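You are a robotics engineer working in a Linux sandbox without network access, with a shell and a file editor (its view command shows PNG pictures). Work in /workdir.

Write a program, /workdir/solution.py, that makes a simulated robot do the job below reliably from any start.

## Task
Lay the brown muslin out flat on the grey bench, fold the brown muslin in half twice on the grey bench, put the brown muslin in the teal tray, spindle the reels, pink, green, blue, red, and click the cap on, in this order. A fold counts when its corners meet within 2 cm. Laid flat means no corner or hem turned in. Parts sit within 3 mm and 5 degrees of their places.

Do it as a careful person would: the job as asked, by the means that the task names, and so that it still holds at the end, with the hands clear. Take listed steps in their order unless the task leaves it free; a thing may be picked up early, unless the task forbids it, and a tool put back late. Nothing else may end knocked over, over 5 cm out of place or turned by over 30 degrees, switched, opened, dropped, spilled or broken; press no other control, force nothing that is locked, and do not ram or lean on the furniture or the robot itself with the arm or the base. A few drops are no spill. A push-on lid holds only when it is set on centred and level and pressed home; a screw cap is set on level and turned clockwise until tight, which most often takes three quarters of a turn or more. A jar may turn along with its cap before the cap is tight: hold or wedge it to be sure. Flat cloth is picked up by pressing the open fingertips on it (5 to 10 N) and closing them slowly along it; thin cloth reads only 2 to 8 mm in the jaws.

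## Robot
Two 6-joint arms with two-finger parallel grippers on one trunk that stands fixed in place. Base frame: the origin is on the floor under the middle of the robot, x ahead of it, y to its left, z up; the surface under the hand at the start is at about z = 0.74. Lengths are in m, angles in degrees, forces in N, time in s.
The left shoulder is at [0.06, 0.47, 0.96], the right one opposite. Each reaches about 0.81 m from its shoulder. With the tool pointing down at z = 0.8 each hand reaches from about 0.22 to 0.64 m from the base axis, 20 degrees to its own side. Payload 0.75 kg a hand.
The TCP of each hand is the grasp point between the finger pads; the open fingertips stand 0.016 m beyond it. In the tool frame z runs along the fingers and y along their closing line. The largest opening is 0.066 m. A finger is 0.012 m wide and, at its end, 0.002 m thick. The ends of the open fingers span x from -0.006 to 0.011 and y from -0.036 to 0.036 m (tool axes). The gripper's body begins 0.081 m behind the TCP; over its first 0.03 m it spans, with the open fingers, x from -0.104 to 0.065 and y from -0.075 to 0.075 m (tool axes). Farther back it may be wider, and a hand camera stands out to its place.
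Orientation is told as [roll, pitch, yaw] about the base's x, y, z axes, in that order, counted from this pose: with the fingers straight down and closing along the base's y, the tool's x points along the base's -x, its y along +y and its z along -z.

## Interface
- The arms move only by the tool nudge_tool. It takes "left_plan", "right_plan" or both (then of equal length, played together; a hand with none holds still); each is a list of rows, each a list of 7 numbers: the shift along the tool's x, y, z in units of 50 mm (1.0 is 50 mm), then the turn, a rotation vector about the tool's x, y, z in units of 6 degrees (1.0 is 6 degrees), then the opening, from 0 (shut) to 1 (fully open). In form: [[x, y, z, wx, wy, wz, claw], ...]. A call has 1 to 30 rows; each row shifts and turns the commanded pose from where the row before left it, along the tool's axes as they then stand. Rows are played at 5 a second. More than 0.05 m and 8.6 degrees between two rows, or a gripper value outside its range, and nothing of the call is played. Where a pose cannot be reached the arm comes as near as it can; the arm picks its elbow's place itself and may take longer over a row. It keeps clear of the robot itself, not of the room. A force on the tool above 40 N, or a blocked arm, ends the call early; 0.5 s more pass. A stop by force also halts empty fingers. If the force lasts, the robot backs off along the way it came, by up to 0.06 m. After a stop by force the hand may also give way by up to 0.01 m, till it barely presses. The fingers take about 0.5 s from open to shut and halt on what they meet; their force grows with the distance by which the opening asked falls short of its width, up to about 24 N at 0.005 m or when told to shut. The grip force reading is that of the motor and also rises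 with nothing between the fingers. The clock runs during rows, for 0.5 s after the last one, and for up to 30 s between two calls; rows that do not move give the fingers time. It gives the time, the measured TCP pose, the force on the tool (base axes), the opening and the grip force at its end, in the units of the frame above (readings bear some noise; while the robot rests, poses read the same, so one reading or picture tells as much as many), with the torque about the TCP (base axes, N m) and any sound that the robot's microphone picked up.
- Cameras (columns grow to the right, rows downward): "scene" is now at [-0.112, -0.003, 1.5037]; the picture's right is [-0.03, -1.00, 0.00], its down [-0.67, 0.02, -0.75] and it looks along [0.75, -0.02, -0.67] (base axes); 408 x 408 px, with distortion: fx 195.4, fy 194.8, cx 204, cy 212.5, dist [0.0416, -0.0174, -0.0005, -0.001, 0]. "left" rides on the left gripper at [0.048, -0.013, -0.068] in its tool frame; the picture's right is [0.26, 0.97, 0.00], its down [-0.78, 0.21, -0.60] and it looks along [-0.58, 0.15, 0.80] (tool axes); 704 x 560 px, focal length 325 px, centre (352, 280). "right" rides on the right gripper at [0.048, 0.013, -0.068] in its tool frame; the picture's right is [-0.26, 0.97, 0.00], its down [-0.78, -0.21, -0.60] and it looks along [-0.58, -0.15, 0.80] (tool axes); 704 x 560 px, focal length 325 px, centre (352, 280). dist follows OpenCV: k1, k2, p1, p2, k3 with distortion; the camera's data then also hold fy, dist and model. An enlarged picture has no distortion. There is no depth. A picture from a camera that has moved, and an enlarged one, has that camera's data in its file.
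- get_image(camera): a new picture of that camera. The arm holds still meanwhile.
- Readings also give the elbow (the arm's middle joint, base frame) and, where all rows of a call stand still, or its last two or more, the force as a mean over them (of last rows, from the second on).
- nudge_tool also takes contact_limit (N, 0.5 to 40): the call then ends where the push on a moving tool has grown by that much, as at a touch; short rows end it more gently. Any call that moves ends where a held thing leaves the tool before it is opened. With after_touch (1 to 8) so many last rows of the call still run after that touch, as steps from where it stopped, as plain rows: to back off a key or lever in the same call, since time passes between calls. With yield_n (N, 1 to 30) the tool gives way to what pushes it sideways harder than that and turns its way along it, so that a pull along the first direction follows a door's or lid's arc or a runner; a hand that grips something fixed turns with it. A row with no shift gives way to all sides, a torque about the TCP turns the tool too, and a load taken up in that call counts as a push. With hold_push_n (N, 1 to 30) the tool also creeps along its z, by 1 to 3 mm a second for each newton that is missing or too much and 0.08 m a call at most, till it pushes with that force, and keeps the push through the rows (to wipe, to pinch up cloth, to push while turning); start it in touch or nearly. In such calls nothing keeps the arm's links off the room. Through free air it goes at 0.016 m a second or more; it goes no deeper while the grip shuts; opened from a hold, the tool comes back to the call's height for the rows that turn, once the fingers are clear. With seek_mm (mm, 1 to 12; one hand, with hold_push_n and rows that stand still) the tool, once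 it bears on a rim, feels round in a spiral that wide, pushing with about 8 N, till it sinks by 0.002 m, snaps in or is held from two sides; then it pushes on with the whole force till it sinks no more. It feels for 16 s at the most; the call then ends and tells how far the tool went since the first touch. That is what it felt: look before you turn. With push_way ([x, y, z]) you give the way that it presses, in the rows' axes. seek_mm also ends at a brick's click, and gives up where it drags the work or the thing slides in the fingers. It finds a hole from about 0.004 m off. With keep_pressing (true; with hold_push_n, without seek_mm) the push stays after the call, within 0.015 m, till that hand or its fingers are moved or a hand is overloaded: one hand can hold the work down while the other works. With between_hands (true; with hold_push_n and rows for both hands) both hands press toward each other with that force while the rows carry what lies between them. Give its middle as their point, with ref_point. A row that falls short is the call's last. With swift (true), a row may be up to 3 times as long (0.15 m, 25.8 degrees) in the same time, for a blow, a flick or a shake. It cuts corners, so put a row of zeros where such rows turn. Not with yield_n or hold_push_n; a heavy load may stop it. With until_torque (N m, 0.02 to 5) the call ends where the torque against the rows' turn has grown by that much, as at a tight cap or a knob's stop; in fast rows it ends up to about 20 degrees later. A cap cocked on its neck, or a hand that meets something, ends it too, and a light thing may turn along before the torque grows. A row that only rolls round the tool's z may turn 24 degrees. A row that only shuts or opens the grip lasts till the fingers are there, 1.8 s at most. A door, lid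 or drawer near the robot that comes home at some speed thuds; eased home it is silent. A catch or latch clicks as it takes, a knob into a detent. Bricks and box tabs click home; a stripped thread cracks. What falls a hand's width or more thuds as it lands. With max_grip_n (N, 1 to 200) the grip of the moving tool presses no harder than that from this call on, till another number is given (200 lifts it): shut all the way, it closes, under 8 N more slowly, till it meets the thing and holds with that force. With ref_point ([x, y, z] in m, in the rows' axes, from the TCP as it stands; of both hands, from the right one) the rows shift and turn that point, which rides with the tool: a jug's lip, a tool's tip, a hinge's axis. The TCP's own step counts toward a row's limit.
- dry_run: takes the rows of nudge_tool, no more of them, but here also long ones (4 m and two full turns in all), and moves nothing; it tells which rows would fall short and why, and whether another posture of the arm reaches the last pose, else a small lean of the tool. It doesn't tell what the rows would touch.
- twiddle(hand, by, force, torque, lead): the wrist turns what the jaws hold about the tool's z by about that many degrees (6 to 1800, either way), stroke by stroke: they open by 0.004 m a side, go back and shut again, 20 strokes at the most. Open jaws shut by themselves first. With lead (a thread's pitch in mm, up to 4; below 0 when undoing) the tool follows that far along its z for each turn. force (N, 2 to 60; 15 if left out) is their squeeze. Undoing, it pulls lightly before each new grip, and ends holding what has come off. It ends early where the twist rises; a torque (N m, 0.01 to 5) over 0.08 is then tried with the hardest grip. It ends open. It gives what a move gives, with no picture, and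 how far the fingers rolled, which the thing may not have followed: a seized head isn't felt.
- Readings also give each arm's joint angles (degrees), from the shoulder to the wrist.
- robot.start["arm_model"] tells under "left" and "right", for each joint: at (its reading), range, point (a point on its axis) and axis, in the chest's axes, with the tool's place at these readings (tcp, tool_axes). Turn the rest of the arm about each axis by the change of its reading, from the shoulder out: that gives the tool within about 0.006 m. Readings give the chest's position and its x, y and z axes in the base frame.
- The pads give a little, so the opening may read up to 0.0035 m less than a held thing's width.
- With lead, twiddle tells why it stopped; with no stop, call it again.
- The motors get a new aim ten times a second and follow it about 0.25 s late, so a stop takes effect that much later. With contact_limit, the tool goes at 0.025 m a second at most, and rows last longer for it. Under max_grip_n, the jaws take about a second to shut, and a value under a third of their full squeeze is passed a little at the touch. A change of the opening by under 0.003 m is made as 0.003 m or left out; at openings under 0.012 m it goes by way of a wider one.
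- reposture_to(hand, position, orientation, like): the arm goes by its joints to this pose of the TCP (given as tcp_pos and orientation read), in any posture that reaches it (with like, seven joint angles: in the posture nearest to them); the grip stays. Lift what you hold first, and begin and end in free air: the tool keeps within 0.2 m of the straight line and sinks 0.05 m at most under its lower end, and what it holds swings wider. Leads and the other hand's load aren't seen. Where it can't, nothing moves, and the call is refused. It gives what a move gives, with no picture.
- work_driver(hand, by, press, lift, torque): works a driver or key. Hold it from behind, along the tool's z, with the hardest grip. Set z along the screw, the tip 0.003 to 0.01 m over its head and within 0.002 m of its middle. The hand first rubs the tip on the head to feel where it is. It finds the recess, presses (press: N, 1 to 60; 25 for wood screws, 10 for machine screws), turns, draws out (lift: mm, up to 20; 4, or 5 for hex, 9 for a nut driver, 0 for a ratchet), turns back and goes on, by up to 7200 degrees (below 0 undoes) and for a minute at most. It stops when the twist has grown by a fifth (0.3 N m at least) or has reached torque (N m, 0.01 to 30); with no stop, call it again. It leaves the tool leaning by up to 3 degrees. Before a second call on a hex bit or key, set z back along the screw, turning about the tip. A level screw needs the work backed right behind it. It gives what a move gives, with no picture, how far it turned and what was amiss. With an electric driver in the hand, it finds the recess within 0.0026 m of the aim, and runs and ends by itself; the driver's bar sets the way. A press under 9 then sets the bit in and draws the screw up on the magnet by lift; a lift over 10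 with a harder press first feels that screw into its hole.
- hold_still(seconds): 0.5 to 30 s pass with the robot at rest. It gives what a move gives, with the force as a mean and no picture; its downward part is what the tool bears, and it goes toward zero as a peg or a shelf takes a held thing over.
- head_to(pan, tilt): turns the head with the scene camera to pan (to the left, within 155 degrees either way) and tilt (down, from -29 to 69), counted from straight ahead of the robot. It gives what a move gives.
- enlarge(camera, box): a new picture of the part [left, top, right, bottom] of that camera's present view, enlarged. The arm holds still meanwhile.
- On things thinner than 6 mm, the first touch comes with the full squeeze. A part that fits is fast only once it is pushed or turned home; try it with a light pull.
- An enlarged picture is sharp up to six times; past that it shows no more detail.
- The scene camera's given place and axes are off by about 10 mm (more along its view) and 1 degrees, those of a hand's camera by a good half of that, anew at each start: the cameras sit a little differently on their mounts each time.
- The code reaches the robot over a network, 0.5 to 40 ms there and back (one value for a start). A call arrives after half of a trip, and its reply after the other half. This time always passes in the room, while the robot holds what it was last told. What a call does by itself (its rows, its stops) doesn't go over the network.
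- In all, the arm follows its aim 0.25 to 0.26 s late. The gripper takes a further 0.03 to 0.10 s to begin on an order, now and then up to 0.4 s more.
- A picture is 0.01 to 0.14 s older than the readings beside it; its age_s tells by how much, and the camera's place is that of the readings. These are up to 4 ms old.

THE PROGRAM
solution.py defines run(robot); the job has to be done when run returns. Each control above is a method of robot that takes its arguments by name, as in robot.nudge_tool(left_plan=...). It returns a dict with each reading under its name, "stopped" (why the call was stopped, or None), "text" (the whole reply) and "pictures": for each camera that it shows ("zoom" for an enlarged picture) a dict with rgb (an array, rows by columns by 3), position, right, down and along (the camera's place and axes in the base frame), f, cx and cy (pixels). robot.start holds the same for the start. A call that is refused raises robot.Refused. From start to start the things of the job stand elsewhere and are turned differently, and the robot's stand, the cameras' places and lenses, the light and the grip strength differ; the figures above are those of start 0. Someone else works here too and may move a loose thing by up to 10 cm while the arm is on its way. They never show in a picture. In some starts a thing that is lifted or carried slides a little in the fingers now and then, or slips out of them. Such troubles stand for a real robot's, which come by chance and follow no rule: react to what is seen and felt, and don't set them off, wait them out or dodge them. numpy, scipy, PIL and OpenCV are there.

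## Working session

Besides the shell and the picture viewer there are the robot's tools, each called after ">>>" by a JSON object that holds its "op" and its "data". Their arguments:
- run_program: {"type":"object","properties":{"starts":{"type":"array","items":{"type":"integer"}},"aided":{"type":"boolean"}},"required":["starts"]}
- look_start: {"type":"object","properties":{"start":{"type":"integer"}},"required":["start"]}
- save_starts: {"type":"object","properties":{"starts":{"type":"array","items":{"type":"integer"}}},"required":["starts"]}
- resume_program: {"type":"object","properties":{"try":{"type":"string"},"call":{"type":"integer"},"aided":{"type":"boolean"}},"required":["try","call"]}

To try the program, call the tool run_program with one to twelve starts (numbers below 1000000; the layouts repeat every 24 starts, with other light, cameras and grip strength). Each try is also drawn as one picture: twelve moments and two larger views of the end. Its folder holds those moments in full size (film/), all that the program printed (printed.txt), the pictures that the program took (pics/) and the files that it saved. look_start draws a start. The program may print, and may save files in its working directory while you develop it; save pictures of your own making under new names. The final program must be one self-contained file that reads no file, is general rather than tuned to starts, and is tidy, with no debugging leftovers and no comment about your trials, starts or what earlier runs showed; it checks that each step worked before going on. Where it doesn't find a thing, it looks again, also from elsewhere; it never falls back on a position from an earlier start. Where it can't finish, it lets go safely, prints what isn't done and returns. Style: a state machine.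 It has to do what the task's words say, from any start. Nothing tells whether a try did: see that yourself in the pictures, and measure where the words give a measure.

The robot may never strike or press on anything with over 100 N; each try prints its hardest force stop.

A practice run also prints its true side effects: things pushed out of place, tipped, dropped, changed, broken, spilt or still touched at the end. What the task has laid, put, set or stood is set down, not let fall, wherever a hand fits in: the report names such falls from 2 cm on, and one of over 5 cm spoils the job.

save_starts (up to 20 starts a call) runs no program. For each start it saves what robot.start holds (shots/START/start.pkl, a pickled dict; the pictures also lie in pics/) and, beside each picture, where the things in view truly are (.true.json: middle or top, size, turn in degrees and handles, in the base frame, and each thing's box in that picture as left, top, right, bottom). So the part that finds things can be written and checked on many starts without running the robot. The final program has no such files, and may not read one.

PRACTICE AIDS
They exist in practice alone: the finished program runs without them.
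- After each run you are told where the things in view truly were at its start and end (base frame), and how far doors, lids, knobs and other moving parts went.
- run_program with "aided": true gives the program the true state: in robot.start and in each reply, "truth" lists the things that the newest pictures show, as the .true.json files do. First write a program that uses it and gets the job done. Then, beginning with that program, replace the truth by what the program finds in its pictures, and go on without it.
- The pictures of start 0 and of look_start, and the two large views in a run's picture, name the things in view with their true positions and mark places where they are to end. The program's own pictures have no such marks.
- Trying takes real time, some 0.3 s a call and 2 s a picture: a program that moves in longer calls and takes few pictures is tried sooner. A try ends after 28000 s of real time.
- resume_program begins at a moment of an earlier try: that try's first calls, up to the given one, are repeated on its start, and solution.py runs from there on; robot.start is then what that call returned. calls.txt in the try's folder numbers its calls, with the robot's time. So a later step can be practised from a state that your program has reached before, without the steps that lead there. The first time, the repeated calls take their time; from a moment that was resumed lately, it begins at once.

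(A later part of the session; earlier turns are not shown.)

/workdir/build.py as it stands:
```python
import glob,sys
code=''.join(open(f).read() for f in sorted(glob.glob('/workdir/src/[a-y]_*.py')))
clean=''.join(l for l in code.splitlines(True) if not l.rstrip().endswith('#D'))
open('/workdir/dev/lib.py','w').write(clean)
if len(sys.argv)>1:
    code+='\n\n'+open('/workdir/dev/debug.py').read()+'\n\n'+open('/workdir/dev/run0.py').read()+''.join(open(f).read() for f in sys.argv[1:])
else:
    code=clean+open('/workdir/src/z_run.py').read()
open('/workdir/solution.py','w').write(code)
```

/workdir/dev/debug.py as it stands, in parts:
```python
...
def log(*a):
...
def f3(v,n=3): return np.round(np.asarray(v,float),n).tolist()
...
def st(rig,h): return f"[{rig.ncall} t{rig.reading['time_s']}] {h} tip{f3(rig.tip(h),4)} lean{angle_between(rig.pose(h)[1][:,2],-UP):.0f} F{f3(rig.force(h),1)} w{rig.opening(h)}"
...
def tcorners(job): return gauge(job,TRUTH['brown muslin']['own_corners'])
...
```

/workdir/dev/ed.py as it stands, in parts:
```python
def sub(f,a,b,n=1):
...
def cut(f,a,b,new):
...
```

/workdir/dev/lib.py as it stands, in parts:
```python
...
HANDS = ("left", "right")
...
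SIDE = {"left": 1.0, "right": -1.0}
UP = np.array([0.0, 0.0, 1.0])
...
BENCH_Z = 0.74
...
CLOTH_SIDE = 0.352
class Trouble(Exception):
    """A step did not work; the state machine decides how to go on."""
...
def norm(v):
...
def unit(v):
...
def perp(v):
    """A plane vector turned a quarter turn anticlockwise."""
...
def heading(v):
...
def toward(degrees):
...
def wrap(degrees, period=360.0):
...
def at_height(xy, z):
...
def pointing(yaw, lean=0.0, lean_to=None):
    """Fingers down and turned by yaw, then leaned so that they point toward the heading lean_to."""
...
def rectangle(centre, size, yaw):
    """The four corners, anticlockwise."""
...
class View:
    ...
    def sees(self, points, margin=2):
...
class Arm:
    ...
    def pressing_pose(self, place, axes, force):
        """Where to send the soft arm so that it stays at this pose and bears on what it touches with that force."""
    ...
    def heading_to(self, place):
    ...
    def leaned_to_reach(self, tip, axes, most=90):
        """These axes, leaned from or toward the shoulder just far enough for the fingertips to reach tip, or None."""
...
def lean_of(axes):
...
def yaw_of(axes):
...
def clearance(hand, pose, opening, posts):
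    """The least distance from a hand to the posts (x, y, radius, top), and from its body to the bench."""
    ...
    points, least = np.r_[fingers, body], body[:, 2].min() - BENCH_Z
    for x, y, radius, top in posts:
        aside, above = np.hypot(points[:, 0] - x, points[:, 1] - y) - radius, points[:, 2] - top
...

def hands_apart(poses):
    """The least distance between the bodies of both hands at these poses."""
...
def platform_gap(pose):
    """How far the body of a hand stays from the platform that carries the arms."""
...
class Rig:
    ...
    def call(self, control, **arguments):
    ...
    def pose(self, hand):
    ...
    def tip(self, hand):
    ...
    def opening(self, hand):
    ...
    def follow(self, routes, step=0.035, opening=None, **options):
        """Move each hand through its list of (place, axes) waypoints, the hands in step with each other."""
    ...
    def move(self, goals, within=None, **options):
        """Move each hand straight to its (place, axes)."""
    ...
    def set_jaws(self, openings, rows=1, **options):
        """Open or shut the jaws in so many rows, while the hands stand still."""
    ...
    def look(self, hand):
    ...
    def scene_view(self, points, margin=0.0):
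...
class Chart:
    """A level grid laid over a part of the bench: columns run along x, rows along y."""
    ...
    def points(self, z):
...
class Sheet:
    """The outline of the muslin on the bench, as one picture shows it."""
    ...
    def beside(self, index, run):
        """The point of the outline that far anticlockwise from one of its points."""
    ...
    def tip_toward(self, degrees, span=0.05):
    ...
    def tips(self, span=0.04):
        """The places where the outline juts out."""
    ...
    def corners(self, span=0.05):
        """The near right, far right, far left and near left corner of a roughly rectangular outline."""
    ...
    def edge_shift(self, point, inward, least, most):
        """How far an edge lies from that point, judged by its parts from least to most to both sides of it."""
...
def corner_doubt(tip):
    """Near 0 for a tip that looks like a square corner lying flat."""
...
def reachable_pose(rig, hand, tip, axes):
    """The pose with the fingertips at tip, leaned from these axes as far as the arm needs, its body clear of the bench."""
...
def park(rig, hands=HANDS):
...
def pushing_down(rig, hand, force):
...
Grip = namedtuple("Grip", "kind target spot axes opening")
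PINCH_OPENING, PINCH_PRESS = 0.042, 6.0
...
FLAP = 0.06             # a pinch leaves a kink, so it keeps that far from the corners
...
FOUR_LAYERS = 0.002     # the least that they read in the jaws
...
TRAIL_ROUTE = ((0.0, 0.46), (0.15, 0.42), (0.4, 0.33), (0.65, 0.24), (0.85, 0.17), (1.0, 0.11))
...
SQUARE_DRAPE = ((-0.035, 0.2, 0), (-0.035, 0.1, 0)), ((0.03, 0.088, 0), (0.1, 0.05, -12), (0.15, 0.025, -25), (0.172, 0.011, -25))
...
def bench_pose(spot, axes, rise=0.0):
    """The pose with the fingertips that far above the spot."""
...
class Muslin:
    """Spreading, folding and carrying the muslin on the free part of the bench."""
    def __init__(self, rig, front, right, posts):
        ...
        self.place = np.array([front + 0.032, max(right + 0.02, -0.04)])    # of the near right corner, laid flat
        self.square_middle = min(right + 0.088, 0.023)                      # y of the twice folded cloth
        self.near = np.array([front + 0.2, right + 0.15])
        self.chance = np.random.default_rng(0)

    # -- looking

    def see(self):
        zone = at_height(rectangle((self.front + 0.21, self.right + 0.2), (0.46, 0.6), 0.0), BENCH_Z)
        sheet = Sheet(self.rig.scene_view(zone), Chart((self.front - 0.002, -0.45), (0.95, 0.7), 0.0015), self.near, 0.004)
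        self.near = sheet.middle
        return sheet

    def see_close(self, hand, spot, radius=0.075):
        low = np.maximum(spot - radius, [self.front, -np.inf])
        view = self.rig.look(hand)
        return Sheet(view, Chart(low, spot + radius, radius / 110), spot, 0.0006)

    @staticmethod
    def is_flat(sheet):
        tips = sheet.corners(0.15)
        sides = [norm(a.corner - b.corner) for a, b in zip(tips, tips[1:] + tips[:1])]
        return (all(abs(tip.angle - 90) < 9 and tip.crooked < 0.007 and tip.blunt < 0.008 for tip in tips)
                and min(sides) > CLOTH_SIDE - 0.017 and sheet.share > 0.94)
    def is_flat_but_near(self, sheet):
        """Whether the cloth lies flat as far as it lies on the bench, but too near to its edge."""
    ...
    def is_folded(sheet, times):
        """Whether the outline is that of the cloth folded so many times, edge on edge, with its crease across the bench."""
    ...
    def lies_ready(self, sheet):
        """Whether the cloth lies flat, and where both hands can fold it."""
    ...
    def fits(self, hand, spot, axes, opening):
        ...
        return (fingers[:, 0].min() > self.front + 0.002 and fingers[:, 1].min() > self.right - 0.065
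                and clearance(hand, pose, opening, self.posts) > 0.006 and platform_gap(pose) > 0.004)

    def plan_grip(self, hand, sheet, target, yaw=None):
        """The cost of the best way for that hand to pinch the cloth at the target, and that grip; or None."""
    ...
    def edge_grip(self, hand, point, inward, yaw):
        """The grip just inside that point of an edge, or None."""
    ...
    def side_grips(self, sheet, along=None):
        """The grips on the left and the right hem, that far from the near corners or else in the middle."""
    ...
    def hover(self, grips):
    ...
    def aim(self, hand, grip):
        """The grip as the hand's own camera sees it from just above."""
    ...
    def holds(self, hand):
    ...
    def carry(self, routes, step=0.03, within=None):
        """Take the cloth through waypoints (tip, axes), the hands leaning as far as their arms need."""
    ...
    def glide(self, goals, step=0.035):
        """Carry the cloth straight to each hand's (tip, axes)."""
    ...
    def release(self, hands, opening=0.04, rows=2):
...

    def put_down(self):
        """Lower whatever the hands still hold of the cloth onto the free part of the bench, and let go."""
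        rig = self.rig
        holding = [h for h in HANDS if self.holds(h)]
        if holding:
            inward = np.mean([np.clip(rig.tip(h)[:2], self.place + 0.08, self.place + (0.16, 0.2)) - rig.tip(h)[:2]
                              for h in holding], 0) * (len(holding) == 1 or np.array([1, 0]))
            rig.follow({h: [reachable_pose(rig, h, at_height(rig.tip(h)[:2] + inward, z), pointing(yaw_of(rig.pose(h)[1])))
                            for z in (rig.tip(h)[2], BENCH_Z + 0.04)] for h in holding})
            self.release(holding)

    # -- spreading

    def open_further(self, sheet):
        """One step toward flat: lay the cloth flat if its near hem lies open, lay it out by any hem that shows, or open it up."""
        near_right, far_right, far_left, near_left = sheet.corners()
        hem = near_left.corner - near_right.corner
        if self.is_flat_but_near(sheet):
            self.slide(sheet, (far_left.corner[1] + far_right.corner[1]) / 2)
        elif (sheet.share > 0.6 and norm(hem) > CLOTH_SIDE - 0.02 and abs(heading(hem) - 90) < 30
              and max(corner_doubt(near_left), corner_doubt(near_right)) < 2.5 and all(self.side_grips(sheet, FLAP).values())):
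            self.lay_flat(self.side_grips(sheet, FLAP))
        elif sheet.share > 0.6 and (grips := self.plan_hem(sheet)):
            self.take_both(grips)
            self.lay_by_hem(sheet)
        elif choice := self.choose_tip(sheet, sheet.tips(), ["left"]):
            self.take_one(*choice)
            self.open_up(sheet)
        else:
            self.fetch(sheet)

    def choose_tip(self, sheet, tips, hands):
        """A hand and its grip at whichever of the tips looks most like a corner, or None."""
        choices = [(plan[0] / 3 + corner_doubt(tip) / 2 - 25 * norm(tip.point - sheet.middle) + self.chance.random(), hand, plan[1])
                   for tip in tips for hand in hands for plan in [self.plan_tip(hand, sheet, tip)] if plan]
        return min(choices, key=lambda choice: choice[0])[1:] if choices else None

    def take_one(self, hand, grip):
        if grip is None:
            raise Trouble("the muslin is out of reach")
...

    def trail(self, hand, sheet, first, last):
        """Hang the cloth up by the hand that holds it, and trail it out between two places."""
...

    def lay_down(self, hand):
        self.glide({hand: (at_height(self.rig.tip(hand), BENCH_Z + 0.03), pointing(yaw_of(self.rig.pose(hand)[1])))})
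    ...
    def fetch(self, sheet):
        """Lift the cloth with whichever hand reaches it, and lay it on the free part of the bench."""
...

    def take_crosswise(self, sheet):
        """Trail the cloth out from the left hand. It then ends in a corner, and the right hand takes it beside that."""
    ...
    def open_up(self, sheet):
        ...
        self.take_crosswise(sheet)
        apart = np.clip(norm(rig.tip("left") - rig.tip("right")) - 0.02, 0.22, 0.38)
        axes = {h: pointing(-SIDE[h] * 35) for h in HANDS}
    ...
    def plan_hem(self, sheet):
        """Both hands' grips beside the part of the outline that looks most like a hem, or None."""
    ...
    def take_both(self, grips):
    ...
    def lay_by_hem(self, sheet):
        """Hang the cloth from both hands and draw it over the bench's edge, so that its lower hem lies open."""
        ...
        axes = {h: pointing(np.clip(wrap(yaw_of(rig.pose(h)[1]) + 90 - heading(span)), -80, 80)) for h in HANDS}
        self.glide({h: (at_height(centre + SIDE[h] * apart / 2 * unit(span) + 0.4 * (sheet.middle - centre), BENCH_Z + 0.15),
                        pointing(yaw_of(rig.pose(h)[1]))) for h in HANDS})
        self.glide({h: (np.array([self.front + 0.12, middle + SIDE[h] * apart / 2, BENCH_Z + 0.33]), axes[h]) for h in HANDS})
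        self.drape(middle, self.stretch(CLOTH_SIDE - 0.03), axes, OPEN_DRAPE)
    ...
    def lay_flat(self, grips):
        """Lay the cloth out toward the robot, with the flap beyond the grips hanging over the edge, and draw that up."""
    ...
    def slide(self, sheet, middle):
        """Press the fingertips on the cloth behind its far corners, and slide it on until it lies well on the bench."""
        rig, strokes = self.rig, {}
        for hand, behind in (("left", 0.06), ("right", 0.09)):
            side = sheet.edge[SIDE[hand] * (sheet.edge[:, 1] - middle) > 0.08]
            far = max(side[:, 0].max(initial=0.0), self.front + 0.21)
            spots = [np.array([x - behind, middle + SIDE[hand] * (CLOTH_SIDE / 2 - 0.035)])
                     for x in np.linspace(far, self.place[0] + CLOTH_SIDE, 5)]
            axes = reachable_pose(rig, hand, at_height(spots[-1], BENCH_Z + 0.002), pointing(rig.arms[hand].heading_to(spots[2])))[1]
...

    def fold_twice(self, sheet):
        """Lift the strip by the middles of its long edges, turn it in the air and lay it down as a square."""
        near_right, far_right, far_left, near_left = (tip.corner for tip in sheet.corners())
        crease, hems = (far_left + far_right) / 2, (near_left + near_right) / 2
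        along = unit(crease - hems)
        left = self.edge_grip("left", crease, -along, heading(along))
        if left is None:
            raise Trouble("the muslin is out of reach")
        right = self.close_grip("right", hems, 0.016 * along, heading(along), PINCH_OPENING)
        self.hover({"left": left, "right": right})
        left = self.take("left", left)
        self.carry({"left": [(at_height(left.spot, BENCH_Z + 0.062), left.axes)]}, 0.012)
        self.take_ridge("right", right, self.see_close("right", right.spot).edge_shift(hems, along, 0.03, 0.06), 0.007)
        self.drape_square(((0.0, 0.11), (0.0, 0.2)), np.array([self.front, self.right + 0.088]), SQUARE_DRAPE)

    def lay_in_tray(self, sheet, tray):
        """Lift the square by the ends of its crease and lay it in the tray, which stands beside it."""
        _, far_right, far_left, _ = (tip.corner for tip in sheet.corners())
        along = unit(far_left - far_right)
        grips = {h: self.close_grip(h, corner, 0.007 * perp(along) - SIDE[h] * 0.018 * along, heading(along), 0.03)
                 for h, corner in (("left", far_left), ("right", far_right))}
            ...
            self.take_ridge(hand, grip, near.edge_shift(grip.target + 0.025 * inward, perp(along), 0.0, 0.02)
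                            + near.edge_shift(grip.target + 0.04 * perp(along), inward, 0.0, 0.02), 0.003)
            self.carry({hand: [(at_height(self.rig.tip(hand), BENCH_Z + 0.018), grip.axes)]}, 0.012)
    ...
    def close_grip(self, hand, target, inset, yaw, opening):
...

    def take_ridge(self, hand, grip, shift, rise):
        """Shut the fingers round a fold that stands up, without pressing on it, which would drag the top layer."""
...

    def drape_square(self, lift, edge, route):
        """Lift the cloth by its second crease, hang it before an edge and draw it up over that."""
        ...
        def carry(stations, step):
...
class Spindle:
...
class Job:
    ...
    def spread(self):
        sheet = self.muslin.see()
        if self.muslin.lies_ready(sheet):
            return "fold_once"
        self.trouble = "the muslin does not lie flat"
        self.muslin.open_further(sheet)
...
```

View /workdir/view/a.png

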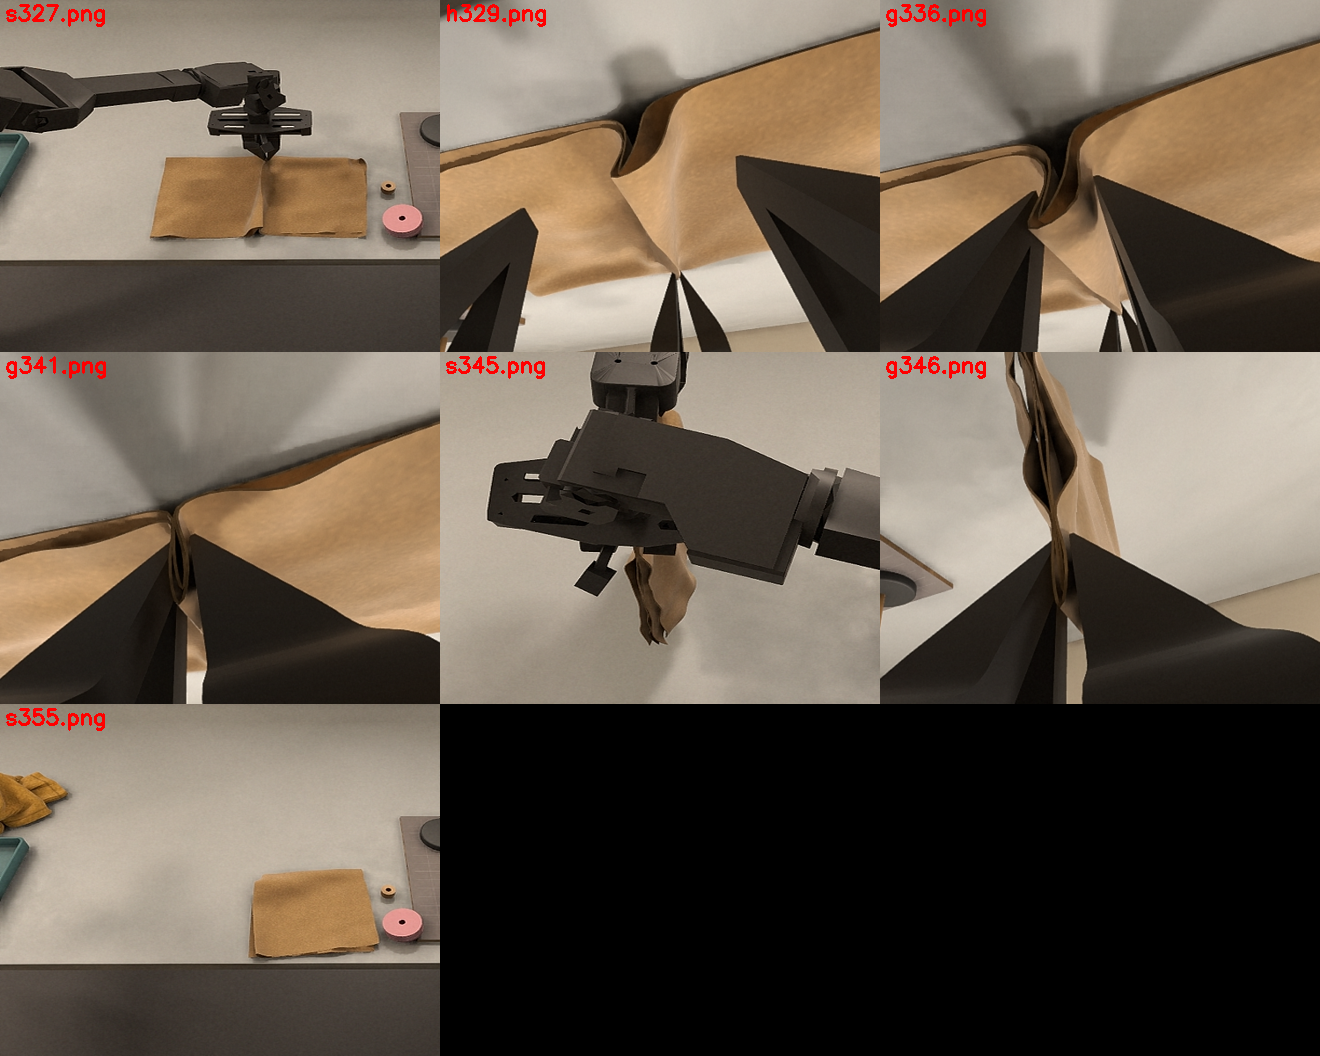

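```bash
cd /workdir; cat dev/ed.py; cat > /tmp/e1.py <<'EOF'
exec(open('/workdir/dev/ed.py').read())
# fold 2
cut(G,'    def fold_twice(self, sheet):','    def lay_in_tray(',
'''    def fold_twice(self, sheet):
        """Lift the strip by the middles of its long edges, turn it in the air and lay it down as a square.

        A pinch at the hems would take the top layer alone. So the left hand pinches the crease and draws it along
        the bench, which raises a pleat through both layers for the right hand."""
        near_right, far_right, far_left, near_left = (tip.corner for tip in sheet.corners())
        crease = (far_left + far_right) / 2
        along = unit(crease - (near_left + near_right) / 2)
        left = self.take_one("left", self.edge_grip("left", crease, -along, heading(along)))
        self.carry({"left": [(at_height(left.spot + 0.04 * along, BENCH_Z + 0.008), left.axes)]}, 0.012)
        near_right, _, _, near_left = self.see().corners()
        hems = (near_left.corner + near_right.corner) / 2
        right = self.close_grip("right", hems, 0.016 * along, heading(along), 0.05)
        self.hover({"right": right})
        self.take_ridge("right", right, self.see_close("right", right.spot).edge_shift(hems, along, 0.03, 0.06), 0.018)
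        peek(self.rig, 'ridge')  #D
        checkpoint(JOB[0], 'gripped2')  #D
        self.drape_square(((0.0, 0.11), (0.0, 0.2)), np.array([self.front, self.square_middle]), SQUARE_DRAPE)

''')
cut(G,'    def take_ridge(','    def drape_square(',
'''    def take_ridge(self, hand, grip, shift, narrow):
        """Shut the fingers round a fold that stands up, without pressing on it, which would drag the top layer.

        They first narrow round its top, then slide down to its foot."""
        rig, spot = self.rig, grip.spot + shift
        slope = narrow / 2 * abs(grip.axes[2, 1])
        for rise in (0.002, -0.001, -0.003):
            rig.move({hand: bench_pose(spot, grip.axes, 0.035)}, within=0.002, opening={hand: grip.opening})
            if narrow < grip.opening:
                rig.move({hand: bench_pose(spot, grip.axes, 0.014)}, within=0.0015, step=0.008)
                rig.set_jaws({hand: narrow}, rows=3)
            rig.move({hand: bench_pose(spot, grip.axes, rise + slope)}, within=0.0015, step=0.007)
            log('  ridge', f3(grip.spot), f3(shift), st(rig, hand))  #D
            rig.set_jaws({hand: 0.0})
            log('  shut', st(rig, hand)); save(f'g{rig.ncall:03d}', rig.look(hand))  #D
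            if rig.opening(hand) >= FOUR_LAYERS:
                return
            rig.set_jaws({hand: narrow})
        raise Trouble("the fingers did not catch all layers")

''')
sub(G,"+ near.edge_shift(grip.target + 0.04 * perp(along), inward, 0.0, 0.02), 0.003)","+ near.edge_shift(grip.target + 0.04 * perp(along), inward, 0.0, 0.02), grip.opening)")
sub(G,"self.square_middle = min(right + 0.088, 0.023)                      # y of the twice folded cloth","self.square_middle = min(right + 0.088, 0.03)                       # y of the hands that lay the second fold down")
sub(G,"        self.chance = np.random.default_rng(0)\n","        self.chance = np.random.default_rng(0)\n        self.moves = []         # what has been tried since the cloth was last opened up or lay flat\n")
# looking
cut(G,'    def see(self):','    def see_close(',
'''    def see(self):
        """The cloth on the free part of the bench, or else anywhere on it."""
        chart, sheet = Chart((self.front - 0.002, -0.45), (0.95, 0.85), 0.0015), None
        for size in ((0.46, 0.6), (0.46, 1.3)):
            view = self.rig.scene_view(at_height(rectangle((self.front + 0.21, self.right + 0.2), size, 0.0), BENCH_Z))
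            with contextlib.suppress(Trouble):
                sheet = Sheet(view, chart, self.near, 0.004)
            if sheet and view.sees(at_height(sheet.edge, BENCH_Z), 5).all():
                break
        if sheet is None:
            raise Trouble("the muslin is not in sight")
        self.near = sheet.middle
        snap(self.rig, sheet)  #D
        return sheet

''')
# fits
sub(G,"and clearance(hand, pose, opening, self.posts) > 0.006 and platform_gap(pose) > 0.004)",
 "and platform_gap(pose) > 0.004 and all(clearance(hand, pose, width, self.posts) > 0.006 for width in (opening, opening / 2, 0)))")
cut(A,"    for x, y, radius, top in posts:","def hands_apart",
'''    if len(posts):
        x, y, radius, top = np.array(posts).T[..., None]
        aside, above = np.hypot(points[:, 0] - x, points[:, 1] - y) - radius, points[:, 2] - top
        least = min(least, np.min(np.hypot(np.maximum(aside, 0), np.maximum(above, 0)) + np.minimum(np.maximum(aside, above), 0)))
    return least


''')
# put_down
cut(G,'    def put_down(self):','    # -- spreading',
'''    def put_down(self):
        """Lower whatever the hands still hold of the cloth onto the free part of the bench, and let go."""
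        rig = self.rig
        holding = [h for h in HANDS if self.holds(h)]
        if any(rig.tip(h)[2] > BENCH_Z + 0.03 for h in holding):
            inward = np.mean([np.clip(rig.tip(h)[:2], self.place + 0.08, self.place + (0.16, 0.2)) - rig.tip(h)[:2]
                              for h in holding], 0) * (len(holding) == 1 or np.array([1, 0]))
            axes = {h: rig.pose(h)[1] if len(holding) == 2 else pointing(yaw_of(rig.pose(h)[1])) for h in holding}
            rig.follow({h: [reachable_pose(rig, h, at_height(rig.tip(h)[:2] + inward, z), axes[h])
                            for z in (rig.tip(h)[2], BENCH_Z + 0.03)] for h in holding})
        if holding:
            self.release(holding)

''')
cut(G,'    def open_further(self, sheet):','    def choose_tip(',
'''    def open_further(self, sheet):
        """One step toward flat: lay the cloth flat if its near hem lies open, lay it out by any hem that shows, or open it up.

        A move that has not helped is not repeated for ever."""
        near_right, far_right, far_left, near_left = sheet.corners()
        hem, moves = near_left.corner - near_right.corner, self.moves
        hem_lies_open = (norm(hem) > CLOTH_SIDE - 0.02 and abs(heading(hem) - 90) < 30
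                         and max(corner_doubt(near_left), corner_doubt(near_right)) < 2.5)
        if self.is_flat_but_near(sheet) and moves[-2:] != ["slide"] * 2:
            moves.append("slide")
            self.slide(sheet, (far_left.corner[1] + far_right.corner[1]) / 2)
        elif (hem_lies_open and sheet.share > (0.6 if moves else 0.45) and moves[-3:] != ["flat"] * 3 and moves.count("flat") < 5
              and all(self.side_grips(sheet, FLAP).values())):
            moves.append("flat")
            self.lay_flat(self.side_grips(sheet, FLAP))
        elif sheet.share > 0.55 and moves.count("hem") < 3 and (grips := self.plan_hem(sheet)):
            moves.append("hem")
            self.take_both(grips)
            self.lay_by_hem(sheet)
        elif choice := self.choose_tip(sheet, sheet.tips(), ["left"]):
            moves[:] = ["open"]
            self.open_up(sheet, self.take_one(*choice))
        else:
            self.fetch(sheet)

''')
cut(G,'    def trail(self, hand, sheet, first, last):','    def lay_down(',
'''    def trail(self, hand, sheet, grip, first, last):
        """Hang the cloth up by the hand that holds it, and trail it out between two places, the gripped tip ahead."""
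        ahead = self.rig.arms[hand].heading_to((first + last) / 2)
        yaw = yaw_of(grip.axes) + heading(first - last) - heading(grip.spot - grip.target)
        axes = pointing(ahead + np.clip(wrap(yaw - ahead), -100, 100))
        route = [(at_height(first + t * (last - first), BENCH_Z + up), axes) for t, up in TRAIL_ROUTE]
        self.glide({hand: (at_height((self.rig.tip(hand)[:2] + sheet.middle) / 2, BENCH_Z + 0.22), pointing(ahead))})
        self.glide({hand: route[0]})
        self.carry({hand: route[1:]}, step=0.025)

''')
sub(G,'''        self.take_one(*choice)
        self.trail(choice[0], sheet, *np.array(''','''        grip = self.take_one(*choice)
        self.trail(choice[0], sheet, grip, *np.array(''')
cut(G,'    def take_crosswise(self, sheet):','        apart = np.clip(norm(rig.tip("left")',
'''    def take_crosswise(self, sheet, grip):
        """Trail the cloth out from the left hand. It then ends in a corner, and the right hand takes the far hem beside that."""
        first, last = np.array([self.front + 0.1, self.right + 0.05]), np.array([self.front + 0.21, self.right + 0.47])
        for _ in range(3):
            self.trail("left", sheet, grip, first, last)
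            sheet = self.see()
            end = sheet.tip_toward(heading(first - last))
            hem = sheet.beside(end.index, 0.1) - sheet.beside(end.index, 0.04)
            plan = (self.plan_grip("right", sheet, sheet.beside(end.index, 0.075), heading(hem) - 90)
                    or self.plan_grip("right", sheet, sheet.beside(end.index, -FLAP)))
            log('  trail', f3(norm(end.point - last)), plan and f3(plan[0]))  #D
            if plan and norm(end.point - last) > 0.3:
                self.take_one("right", plan[1])
                return
            self.lay_down("left")
            sheet = self.see()
            grip = self.take_one(*self.choose_tip(sheet, [sheet.tip_toward(heading(first - last))], ["left"]) or ("left", None))
        raise Trouble("the muslin does not trail out")

    def open_up(self, sheet, grip):
        """Lay the cloth out as a triangle; the left hand then changes over to the hem that juts out of it."""
        rig = self.rig
        self.take_crosswise(sheet, grip)
''')
sub(G,'''        self.glide({h: (at_height(centre + SIDE[h] * apart / 2 * unit(span) + 0.4 * (sheet.middle - centre), BENCH_Z + 0.15),
                        pointing(yaw_of(rig.pose(h)[1]))) for h in HANDS})
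''','''        lifted = {h: (at_height(centre + SIDE[h] * apart / 2 * unit(span) + 0.4 * (sheet.middle - centre), BENCH_Z + 0.15),
                      pointing(yaw_of(rig.pose(h)[1]))) for h in HANDS}
        if all(rig.arms[h].leaned_to_reach(*lifted[h]) is not None for h in HANDS):
            self.glide(lifted)
''')
sub(G,'''        """Press the fingertips on the cloth behind its far corners, and slide it on until it lies well on the bench."""''',
'''        """Press the fingertips on the cloth behind its far corners, and slide it on until it lies well on the bench.

        The strokes draw apart a little, which keeps the cloth taut between them."""''')
sub(G,'for hand, behind in (("left", 0.06), ("right", 0.09)):','for hand, behind in (("left", 0.04), ("right", 0.07)):')
sub(G,'''            spots = [np.array([x - behind, middle + SIDE[hand] * (CLOTH_SIDE / 2 - 0.035)])
                     for x in np.linspace(far, self.place[0] + CLOTH_SIDE, 5)]''',
'''            spots = [np.array([x - behind, middle + SIDE[hand] * (CLOTH_SIDE / 2 - inset)])
                     for x, inset in zip(np.linspace(far, self.place[0] + CLOTH_SIDE, 5), (0.04, 0.029, 0.026, 0.024, 0.022))]''')
sub(Y,'''        if self.muslin.lies_ready(sheet):
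            return "fold_once"''','''        if self.muslin.lies_ready(sheet):
            self.muslin.moves.clear()
            return "fold_once"''')
EOF
python /tmp/e1.py; cat > dev/t45.py <<'EOF'
def STOP(job,t):
    if job.muslin: job.muslin.__dict__.setdefault('moves',[]); job.muslin.square_middle=min(job.muslin.right+0.088,0.03)
    return job.state in ('find_spindle','move_tray_aside','spread')
EOF
python build.py dev/t45.py; cat /tmp/m3.py | head -50; cat dev/mock.py
```

```text
def sub(f,a,b,n=1):
    s=open(f).read(); assert s.count(a)>=1,(f,a); assert n==0 or s.count(a)==n,(f,a,s.count(a)); open(f,'w').write(s.replace(a,b))
def cut(f,a,b,new):
    s=open(f).read(); i=s.index(a); j=s.index(b,i) if b else len(s); open(f,'w').write(s[:i]+new+s[j:])
A,B,C,D,E,F,G,H,Y=['/workdir/src/'+x+'.py' for x in 'a_geometry b_rig c_vision d_calibration e_handling f_parts g_muslin h_spindle y_job'.split()]
exec(open('/workdir/dev/mock.py').read())
J=[load('/workdir/runs/'+d) for d in ('115_start14','115_start12','115_start2')]
for LY,LL,RY,RL in itertools.product((25,35),(12,15,18),(110,120),(15,21)):
  out=[]
  for job in J:
    m=job.muslin; rig=job.rig; A=rig.arms; sm=min(m.right+0.088,0.023); y=m.place[1]+0.012
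    s=np.array([m.front+0.1,y]); e=np.array([m.front+0.04,sm])
    S=[(s,0.0,180),(s+(0,0.01),0.06,180)]+[(s+t*(e-s),u,180-90*t) for t,u in ((0.1,0.15),(.3,0.23),(.55,0.3),(.8,0.35),(1,0.37))]+[(np.array([m.front+x,e[1]]),u,90) for x,u in STRIP_DRAPE[0]+STRIP_DRAPE[1]]+[(np.array([m.front+0.025+x,e[1]]),u,90) for x,u in FOLD_ROUTE[::2]]
    sp={h:[] for h in HANDS}
    for mid,u,way in S:
      P={}
      for h,y0,L in (('left',LY,LL),('right',RY,RL)):
        t=at_height(mid+SIDE[h]*0.074*toward(way),BENCH_Z+u); a=pointing(y0+way-180,L); P[h]=tip_pose(t,a); sp[h].append(A[h].spare(*P[h]))
    out.append([(round(min(v)),int(np.argmin(v))) for v in sp.values()])
  print(LY,LL,RY,RL,f3(hands_apart(P)),out)
# kinematic stand-in for smoke tests: python dev/mock.py after a debug build
import os,sys,glob
os.makedirs('/tmp/mock_start0',exist_ok=True); os.chdir('/tmp/mock_start0')
exec(open('/workdir/solution.py').read())
_LOG[0]=sys.stdout
def save(*a): pass
def checkpoint(*a): pass
def snap(*a): pass
def peek(*a): pass
class Fake:
    class Refused(Exception): pass
    def __init__(s,reading): s.r=dict(reading); s.width={'left':0.002,'right':0.002}
    def nudge_tool(s,left_plan=None,right_plan=None,**k):
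        for h,plan in (('left',left_plan),('right',right_plan)):
            if plan is None: continue
            p,a=read_pose(s.r,h)
            for row in plan:
                row=np.array(row); assert norm(row[:3])<=1.0001 and norm(row[3:6])*6<=8.6 and 0<=row[6]<=1,row
                p=p+a@row[:3]*0.05; a=a@turn(np.radians(row[3:6]*6)); s.r['time_s']=round(s.r['time_s']+0.2,1)
            s.r[h+'_tcp_pos']=p; s.r[h+'_orientation']=Rotation.from_matrix(a@FINGERS_DOWN.T).as_euler('xyz',degrees=True); s.r[h+'_opening']=max(row[6]*0.066,s.width[h])
        s.r['stopped']=None; s.r['text']=''; return dict(s.r)
def load(d,k=0):
    job=Job.__new__(Job); state,T=_U(open(sorted(glob.glob(d+'/ck_*.pkl'))[k],'rb')).load(); job.__dict__.update(state); job.rig.robot=Fake(job.rig.reading); JOB[0]=job; return job
def view(f):
    D,T=pickle.load(open(f,'rb')); v=View.__new__(View); v.__dict__=D; return v
```

```bash
cd /workdir; export OMP_NUM_THREADS=1; cat > /tmp/m4.py <<'EOF'
exec(open('/workdir/dev/mock.py').read())
class S: pass
for d in ('115_start14','115_start12'):
    job=load('/workdir/runs/'+d); m=job.muslin; rig=job.rig; m.moves=[]
    print(d,m.front,m.right)
    sh=S(); sh.middle=np.array([m.front+0.2,m.right+0.15])
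    for yaw,inw in ((0,0),(-40,180),(-120,0),(50,0),(50,180),(-100,180)):
        spot=np.array([m.front+0.2,m.right+0.25]); g=Grip('across',spot-0.017*toward(yaw+inw),spot,pointing(yaw),0.06)
        try:
            park(rig); m.hover({'left':g}); rig.set_jaws({'left':0.0})
            m.trail('left',sh,g,np.array([m.front + 0.1, m.right + 0.05]), np.array([m.front + 0.21, m.right + 0.47]))
            print(yaw,inw,'->',round(yaw_of(rig.pose('left')[1])),round(lean_of(rig.pose('left')[1])))
            m.glide({'left':(np.array([m.front + 0.08, m.right + 0.41, BENCH_Z + 0.3]),pointing(-35))})
        except Trouble as t: print(yaw,inw,t)
    rig.set_jaws({'left':0.03}); park(rig)
    middle=m.place[1]+CLOTH_SIDE/2-0.015
    sh.edge=np.array([[m.front+0.27,middle+0.17],[m.front+0.27,middle-0.17]])
    m.slide(sh,middle)
EOF
python /tmp/m4.py
```

```text
115_start14 0.2814760212452531 -0.09976652661706395
0 0 -> -105 1
-40 180 -> 60 1
-120 0 -> -105 1
50 0 -> -105 1
50 180 -> 60 1
-100 180 -> 60 1
  press [90 t184.4] left tip[0.5092, 0.2588, 0.7313] lean2 F[-3.2, -0.2, -1.3] w0.008
  press [92 t188.6] right tip[0.4723, -0.0244, 0.7214] lean27 F[0.0, 0.1, -0.8] w0.008
  drawn [93 t193.0] left tip[0.6205, 0.2787, 0.727] lean1 F[-3.2, -0.2, -1.3] w0.008 [93 t193.0] right tip[0.588, -0.0406, 0.7205] lean27 F[0.0, 0.1, -0.8] w0.008
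115_start12 0.22768827794008079 -0.051185547250256785
0 0 -> -105 1
-40 180 -> 61 1
-120 0 -> -105 1
50 0 -> -105 1
50 180 -> 61 1
-100 180 -> 61 1
  press [90 t183.0] left tip[0.4556, 0.2664, 0.7323] lean1 F[2.7, 0.6, 0.4] w0.008
  press [92 t186.8] right tip[0.4257, -0.0115, 0.7302] lean19 F[-0.6, 0.2, -1.0] w0.008
  drawn [93 t191.2] left tip[0.5674, 0.287, 0.7284] lean2 F[2.7, 0.6, 0.4] w0.008 [93 t191.2] right tip[0.5363, -0.0302, 0.726] lean19 F[-0.6, 0.2, -1.0] w0.008
```

>>> {"op": "resume_program", "data": {"try": "115_start12", "call": 312, "aided": true}}

```text
start 12: the program ran to its end; ended at 552 s after 38 calls; force stops 0; side effects: ck tray was pushed out of place; picture: runs/132_start12/film.png
truly, at the start (base frame, m): brown muslin middle [0.494, 0.033, 0.765], its own corners [[0.455, 0.028, 0.743], [0.511, -0.055, 0.751], [0.499, 0.109, 0.772], [0.479, 0.162, 0.741]], 17% lying open; grey bench top [0.63, 0.085, 0.74], turned -90.0 degrees; tray top [0.469, 0.299, 0.745], turned -88.0 degrees; pink lace reel middle [0.295, -0.105, 0.756], turned 167.0 degrees; green lace reel middle [0.37, -0.334, 0.756], turned 179.0 degrees; blue lace reel middle [0.344, -0.193, 0.76], turned -66.0 degrees; red lace reel middle [0.32, -0.268, 0.76], turned -90.0 degrees; wooden end cap middle [0.37, -0.09, 0.749], turned -159.0 degrees; small project board middle [0.42, -0.22, 0.744], turned -90.0 degrees; reel spindle middle [0.51, -0.195, 0.805], turned -90.0 degrees; teal tray middle [0.469, 0.299, 0.755], turned -88.0 degrees
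truly, at the end (base frame, m): brown muslin middle [0.326, 0.03, 0.744], its own corners [[0.234, -0.046, 0.741], [0.247, -0.05, 0.741], [0.256, -0.063, 0.747], [0.255, -0.061, 0.741]], 27% lying open; grey bench top [0.63, 0.085, 0.74], turned -90.0 degrees; tray top [0.367, 0.623, 0.745], turned -90.0 degrees; pink lace reel middle [0.295, -0.105, 0.756], turned 167.0 degrees; green lace reel middle [0.37, -0.334, 0.756], turned 179.0 degrees; blue lace reel middle [0.344, -0.193, 0.76], turned -66.0 degrees; red lace reel middle [0.32, -0.268, 0.76], turned -90.0 degrees; wooden end cap middle [0.37, -0.09, 0.749], turned -159.0 degrees; teal tray middle [0.367, 0.623, 0.755], turned -90.0 degrees; small project board middle [0.42, -0.22, 0.744], turned -90.0 degrees; reel spindle middle [0.51, -0.195, 0.805], turned -90.0 degrees; yellow t-shirt middle [0.593, 0.6, 0.772], its own corners (two of the hem, then the upper outer ends) [[0.514, 0.595, 0.741], [0.586, 0.603, 0.741], [0.642, 0.501, 0.741], [0.538, 0.676, 0.741]], the middle of its top edge [0.677, 0.577, 0.745], 20% lying open
```

```bash
cd /workdir; cat runs/132_start12/log.txt | cut -c1-220; python dev/pv.py 132_start12:335-999
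```

```text
restore /workdir/runs/115_start12/ck_0312_fold_twice.pkl 0.0011
s313 share 0.5 (0.237,-0.070 a94 c1.1 b3.1) (0.403,-0.070 a97 c1.4 b3.0) (0.422,0.278 a85 c1.0 b0.0) (0.242,0.281 a96 c0.7 b0.0)
     true [[0.238, -0.07, 0.745], [0.245, -0.07, 0.744], [0.241, 0.28, 0.747], [0.242, 0.282, 0.741]] open 0.49 top 0.755
   folded 1 [-10.0, -3.0, 3.0, -1.0] 1.0
  pressed edge [0.397, 0.104] yaw 0 [322 t514.0] left tip[0.3969, 0.1044, 0.7446] lean0 F[-0.1, -1.6, 12.5] w0.0419
  shut [324 t518.3] left tip[0.3979, 0.1058, 0.7602] lean0 F[0.3, 0.0, -3.4] w0.0018
s327 share 0.46 (0.278,-0.060 a92 c1.1 b3.0) (0.451,-0.058 a97 c1.6 b3.0) (0.448,0.263 a84 c0.7 b2.4) (0.269,0.254 a97 c0.7 b0.0)
     true [[0.279, -0.06, 0.746], [0.287, -0.059, 0.744], [0.27, 0.252, 0.747], [0.267, 0.256, 0.741]] open 0.45 top 0.774
  ridge [0.29, 0.097] [0.003, -0.0] [336 t531.0] right tip[0.2932, 0.0967, 0.747] lean24 F[-1.9, -7.3, 3.1] w0.0181
  shut [337 t531.9] right tip[0.2937, 0.0973, 0.7478] lean24 F[-0.8, -1.9, 3.9] w0.003
   ridge [-8.0, -1.0, 2.0] [-3.0, 1.0, -5.0] low [0.288, -0.059] [0.264, 0.238] top 0.768
== checkpoint 339 gripped2 531.9
   lifted [16.0, -11.0, -21.0] [20.0, -3.0, -6.0] [6.0, -2.0, -2.0] low [0.272, 0.095] [0.272, 0.095] [0.272, 0.095] top 0.955
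  lifted w 0.0018 0.003 [0.142, 0.007, -0.002]
   laid [-22.0, 17.0, -6.0] [-9.0, 13.0, -6.0] [-1.0, 2.0, -6.0] low [0.254, -0.064] [0.254, -0.064] [0.254, -0.064] top 0.765
== checkpoint 349 fetch_tray 552.0
s350 share 0.27 (0.232,-0.043 a121 c4.3 b0.0) (0.422,-0.051 a91 c0.7 b2.9) (0.417,0.110 a101 c2.5 b6.4) (0.238,0.122 a96 c0.6 b0.0)
     true [[0.232, -0.047, 0.741], [0.245, -0.051, 0.741], [0.254, -0.064, 0.747], [0.253, -0.062, 0.741]] open 0.27 top 0.765
   folded 2 [14.0, -15.0, 3.0, -10.0] 1.08
== checkpoint 350 move_tray_aside 552.0
```

View /workdir/view/a.png

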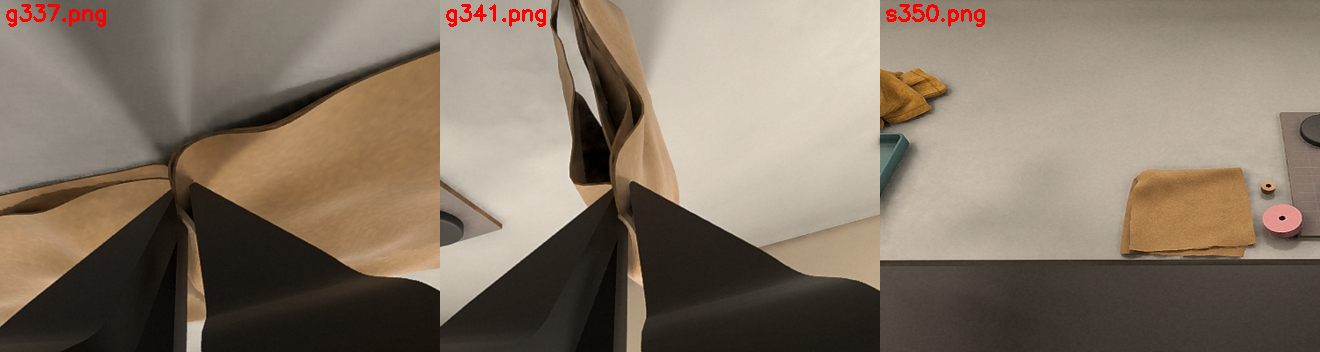

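```bash
cd /workdir; ls runs/13{0,1,2}_start12/*.png runs/129_start12/*.png | xargs -n 30 | sed 's/runs\///g' | cut -c1-900; python - <<'EOF'
import cv2,numpy as np,glob
rows=[]
for r in (129,130,131,132):
    d=f'/workdir/runs/{r}_start12/'
    s=[f for f in sorted(glob.glob(d+'s3*.png')) if 325<int(f[-7:-4])<333][0]; h=[f for f in sorted(glob.glob(d+'h3*.png')) if 325<int(f[-7:-4])<335][0]
    a=cv2.imread(s); H,W=a.shape[:2]; a=cv2.resize(a[int(H*.38):int(H*.72),int(W*.3):int(W*.88)],(700,400)); b=cv2.resize(cv2.imread(h),(503,400))
    rows.append(np.hstack([a,b]))
cv2.imwrite('/workdir/view/a.png',np.vstack(rows))
EOF
```

```text
129_start12/film.png 129_start12/g323.png 129_start12/g336.png 129_start12/g341.png 129_start12/h315.png 129_start12/h330.png 129_start12/s313.png 129_start12/s328.png 129_start12/s340.png 129_start12/s351.png 130_start12/film.png 130_start12/g324.png 130_start12/g339.png 130_start12/g344.png 130_start12/h315.png 130_start12/h331.png 130_start12/s313.png 130_start12/s329.png 130_start12/s343.png 130_start12/s354.png 131_start12/film.png 131_start12/g323.png 131_start12/g336.png 131_start12/g341.png 131_start12/g346.png 131_start12/h315.png 131_start12/h329.png 131_start12/s313.png 131_start12/s327.png 131_start12/s345.png
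131_start12/s355.png 132_start12/film.png 132_start12/g324.png 132_start12/g337.png 132_start12/g341.png 132_start12/h315.png 132_start12/h329.png 132_start12/s313.png 132_start12/s327.png 132_start12/s350.png
```

View /workdir/view/a.png

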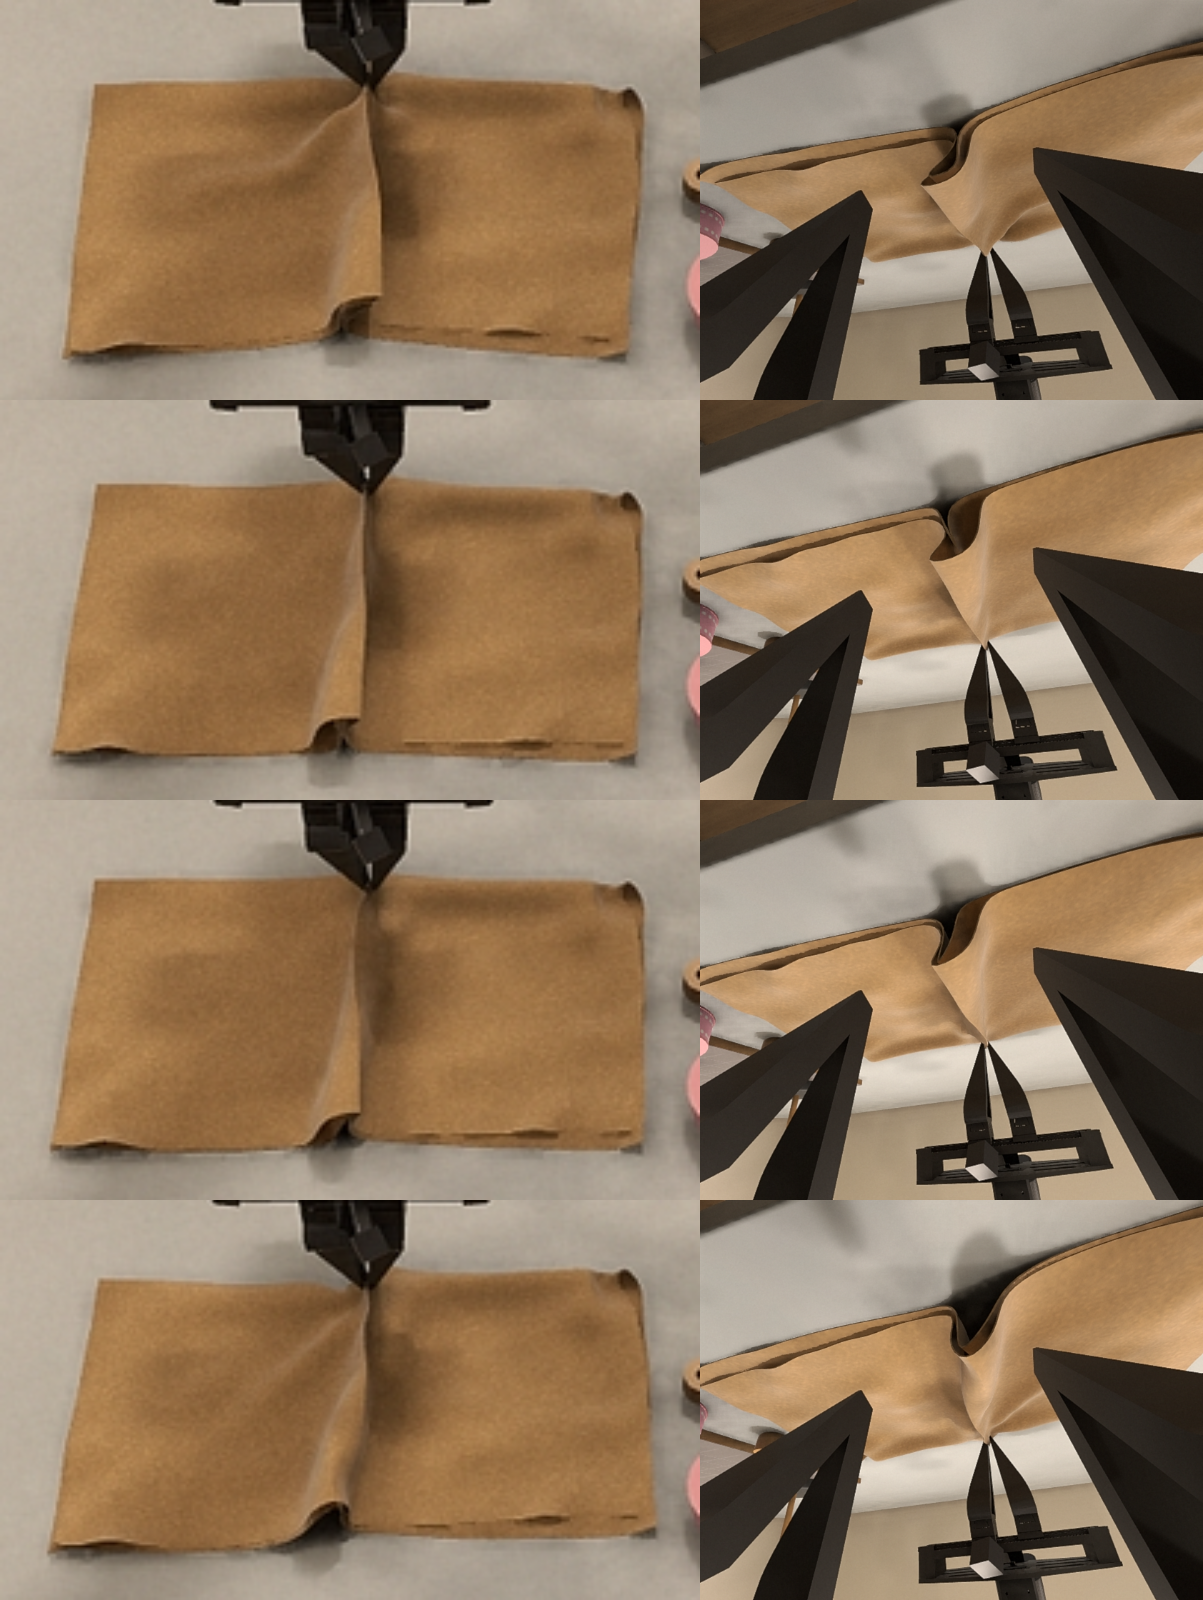

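```bash
cd /workdir; cat > dev/t44.py <<'EOF'
def STOP(job,t): return job.state!='fold_twice'
def _pop():
    L=open('/workdir/dev/queue.txt').read().splitlines(); open('/workdir/dev/queue.txt','w').write('\n'.join(L[1:])); return eval('dict('+L[0]+')')
def pk(rig,tag):
    rig.call('get_image',camera='scene'); c=tcorners(rig); log('>>',tag,f3((c[0]-c[1])*1000,0),f3((c[3]-c[2])*1000,0),'|',f3((c[0]-c[2])*1000,0),f3((c[1]-c[2])*1000,0),f3(c[1]),f3(c[2]))
def fold2(self, sheet):
    V=dict(pull=0.04,up=0.008,bite=0.016,opening=0.05,narrow=0.018,mark=0.04,reopen=0.034); V.update(_pop()); log(V); rig=self.rig
    near_right, far_right, far_left, near_left = (tip.corner for tip in sheet.corners())
    crease, hems = (far_left + far_right) / 2, (near_left + near_right) / 2
    along = unit(crease - hems)
    if V['mark']:
        hand='left'; grip=self.edge_grip(hand,hems,along,heading(along)); self.hover({hand:grip}); grip=self.aim(hand,grip); opening=V['mark']; press=PINCH_PRESS
        down = bench_pose(grip.spot, grip.axes)
        rig.move({hand: bench_pose(grip.spot, grip.axes, 0.015)}, within=0.002, opening={hand: opening})
        rig.follow({hand: [down, rig.arms[hand].pressing_pose(*down, -0.7 * press * UP)]}, step=0.008, pressing=True)
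        rig.set_jaws({hand: opening}, rows=2, **pushing_down(rig, hand, press)); log(st(rig,hand))
        rig.set_jaws({hand: 0.0}, rows=7, **pushing_down(rig, hand, press)); log(st(rig,hand)); pk(rig,'marked')
        rig.set_jaws({hand: V['reopen']}, rows=6); log(st(rig,hand))
        rig.follow({hand: [down, bench_pose(grip.spot, grip.axes, 0.04)]}, step=0.012); pk(rig,'reopened'); save(f'g{rig.ncall:03d}', rig.look(hand))
    left = self.take_one('left',self.edge_grip("left", crease, -along, heading(along)))
    self.carry({"left": [(at_height(left.spot+V['pull']*along, BENCH_Z + V['up']), left.axes)]}, 0.012); pk(rig,'pulled'); log(st(rig,'left'))
    near_right,_,_,near_left=(tip.corner for tip in self.see().corners())
    hems=(near_left + near_right) / 2
    right = self.close_grip("right", hems, V['bite'] * along, heading(along), V['opening'])
    self.hover({"right": right})
    self.take_ridge('right',right,self.see_close("right", right.spot).edge_shift(hems, along, 0.03, 0.06),V['narrow'])
    pk(rig,'ridge')
    self.drape_square(((0.0, 0.11), (0.0, 0.2)), np.array([self.front, 0.03]), SQUARE_DRAPE)
    self.is_folded(self.see(),2)
Muslin.fold_twice=fold2
_peek=peek
def peek(rig,tag,*a):
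    pk(rig,tag); 
EOF
printf 'pull=0.04\n' > dev/queue.txt; python build.py dev/t44.py
```

```text
(no output)
```

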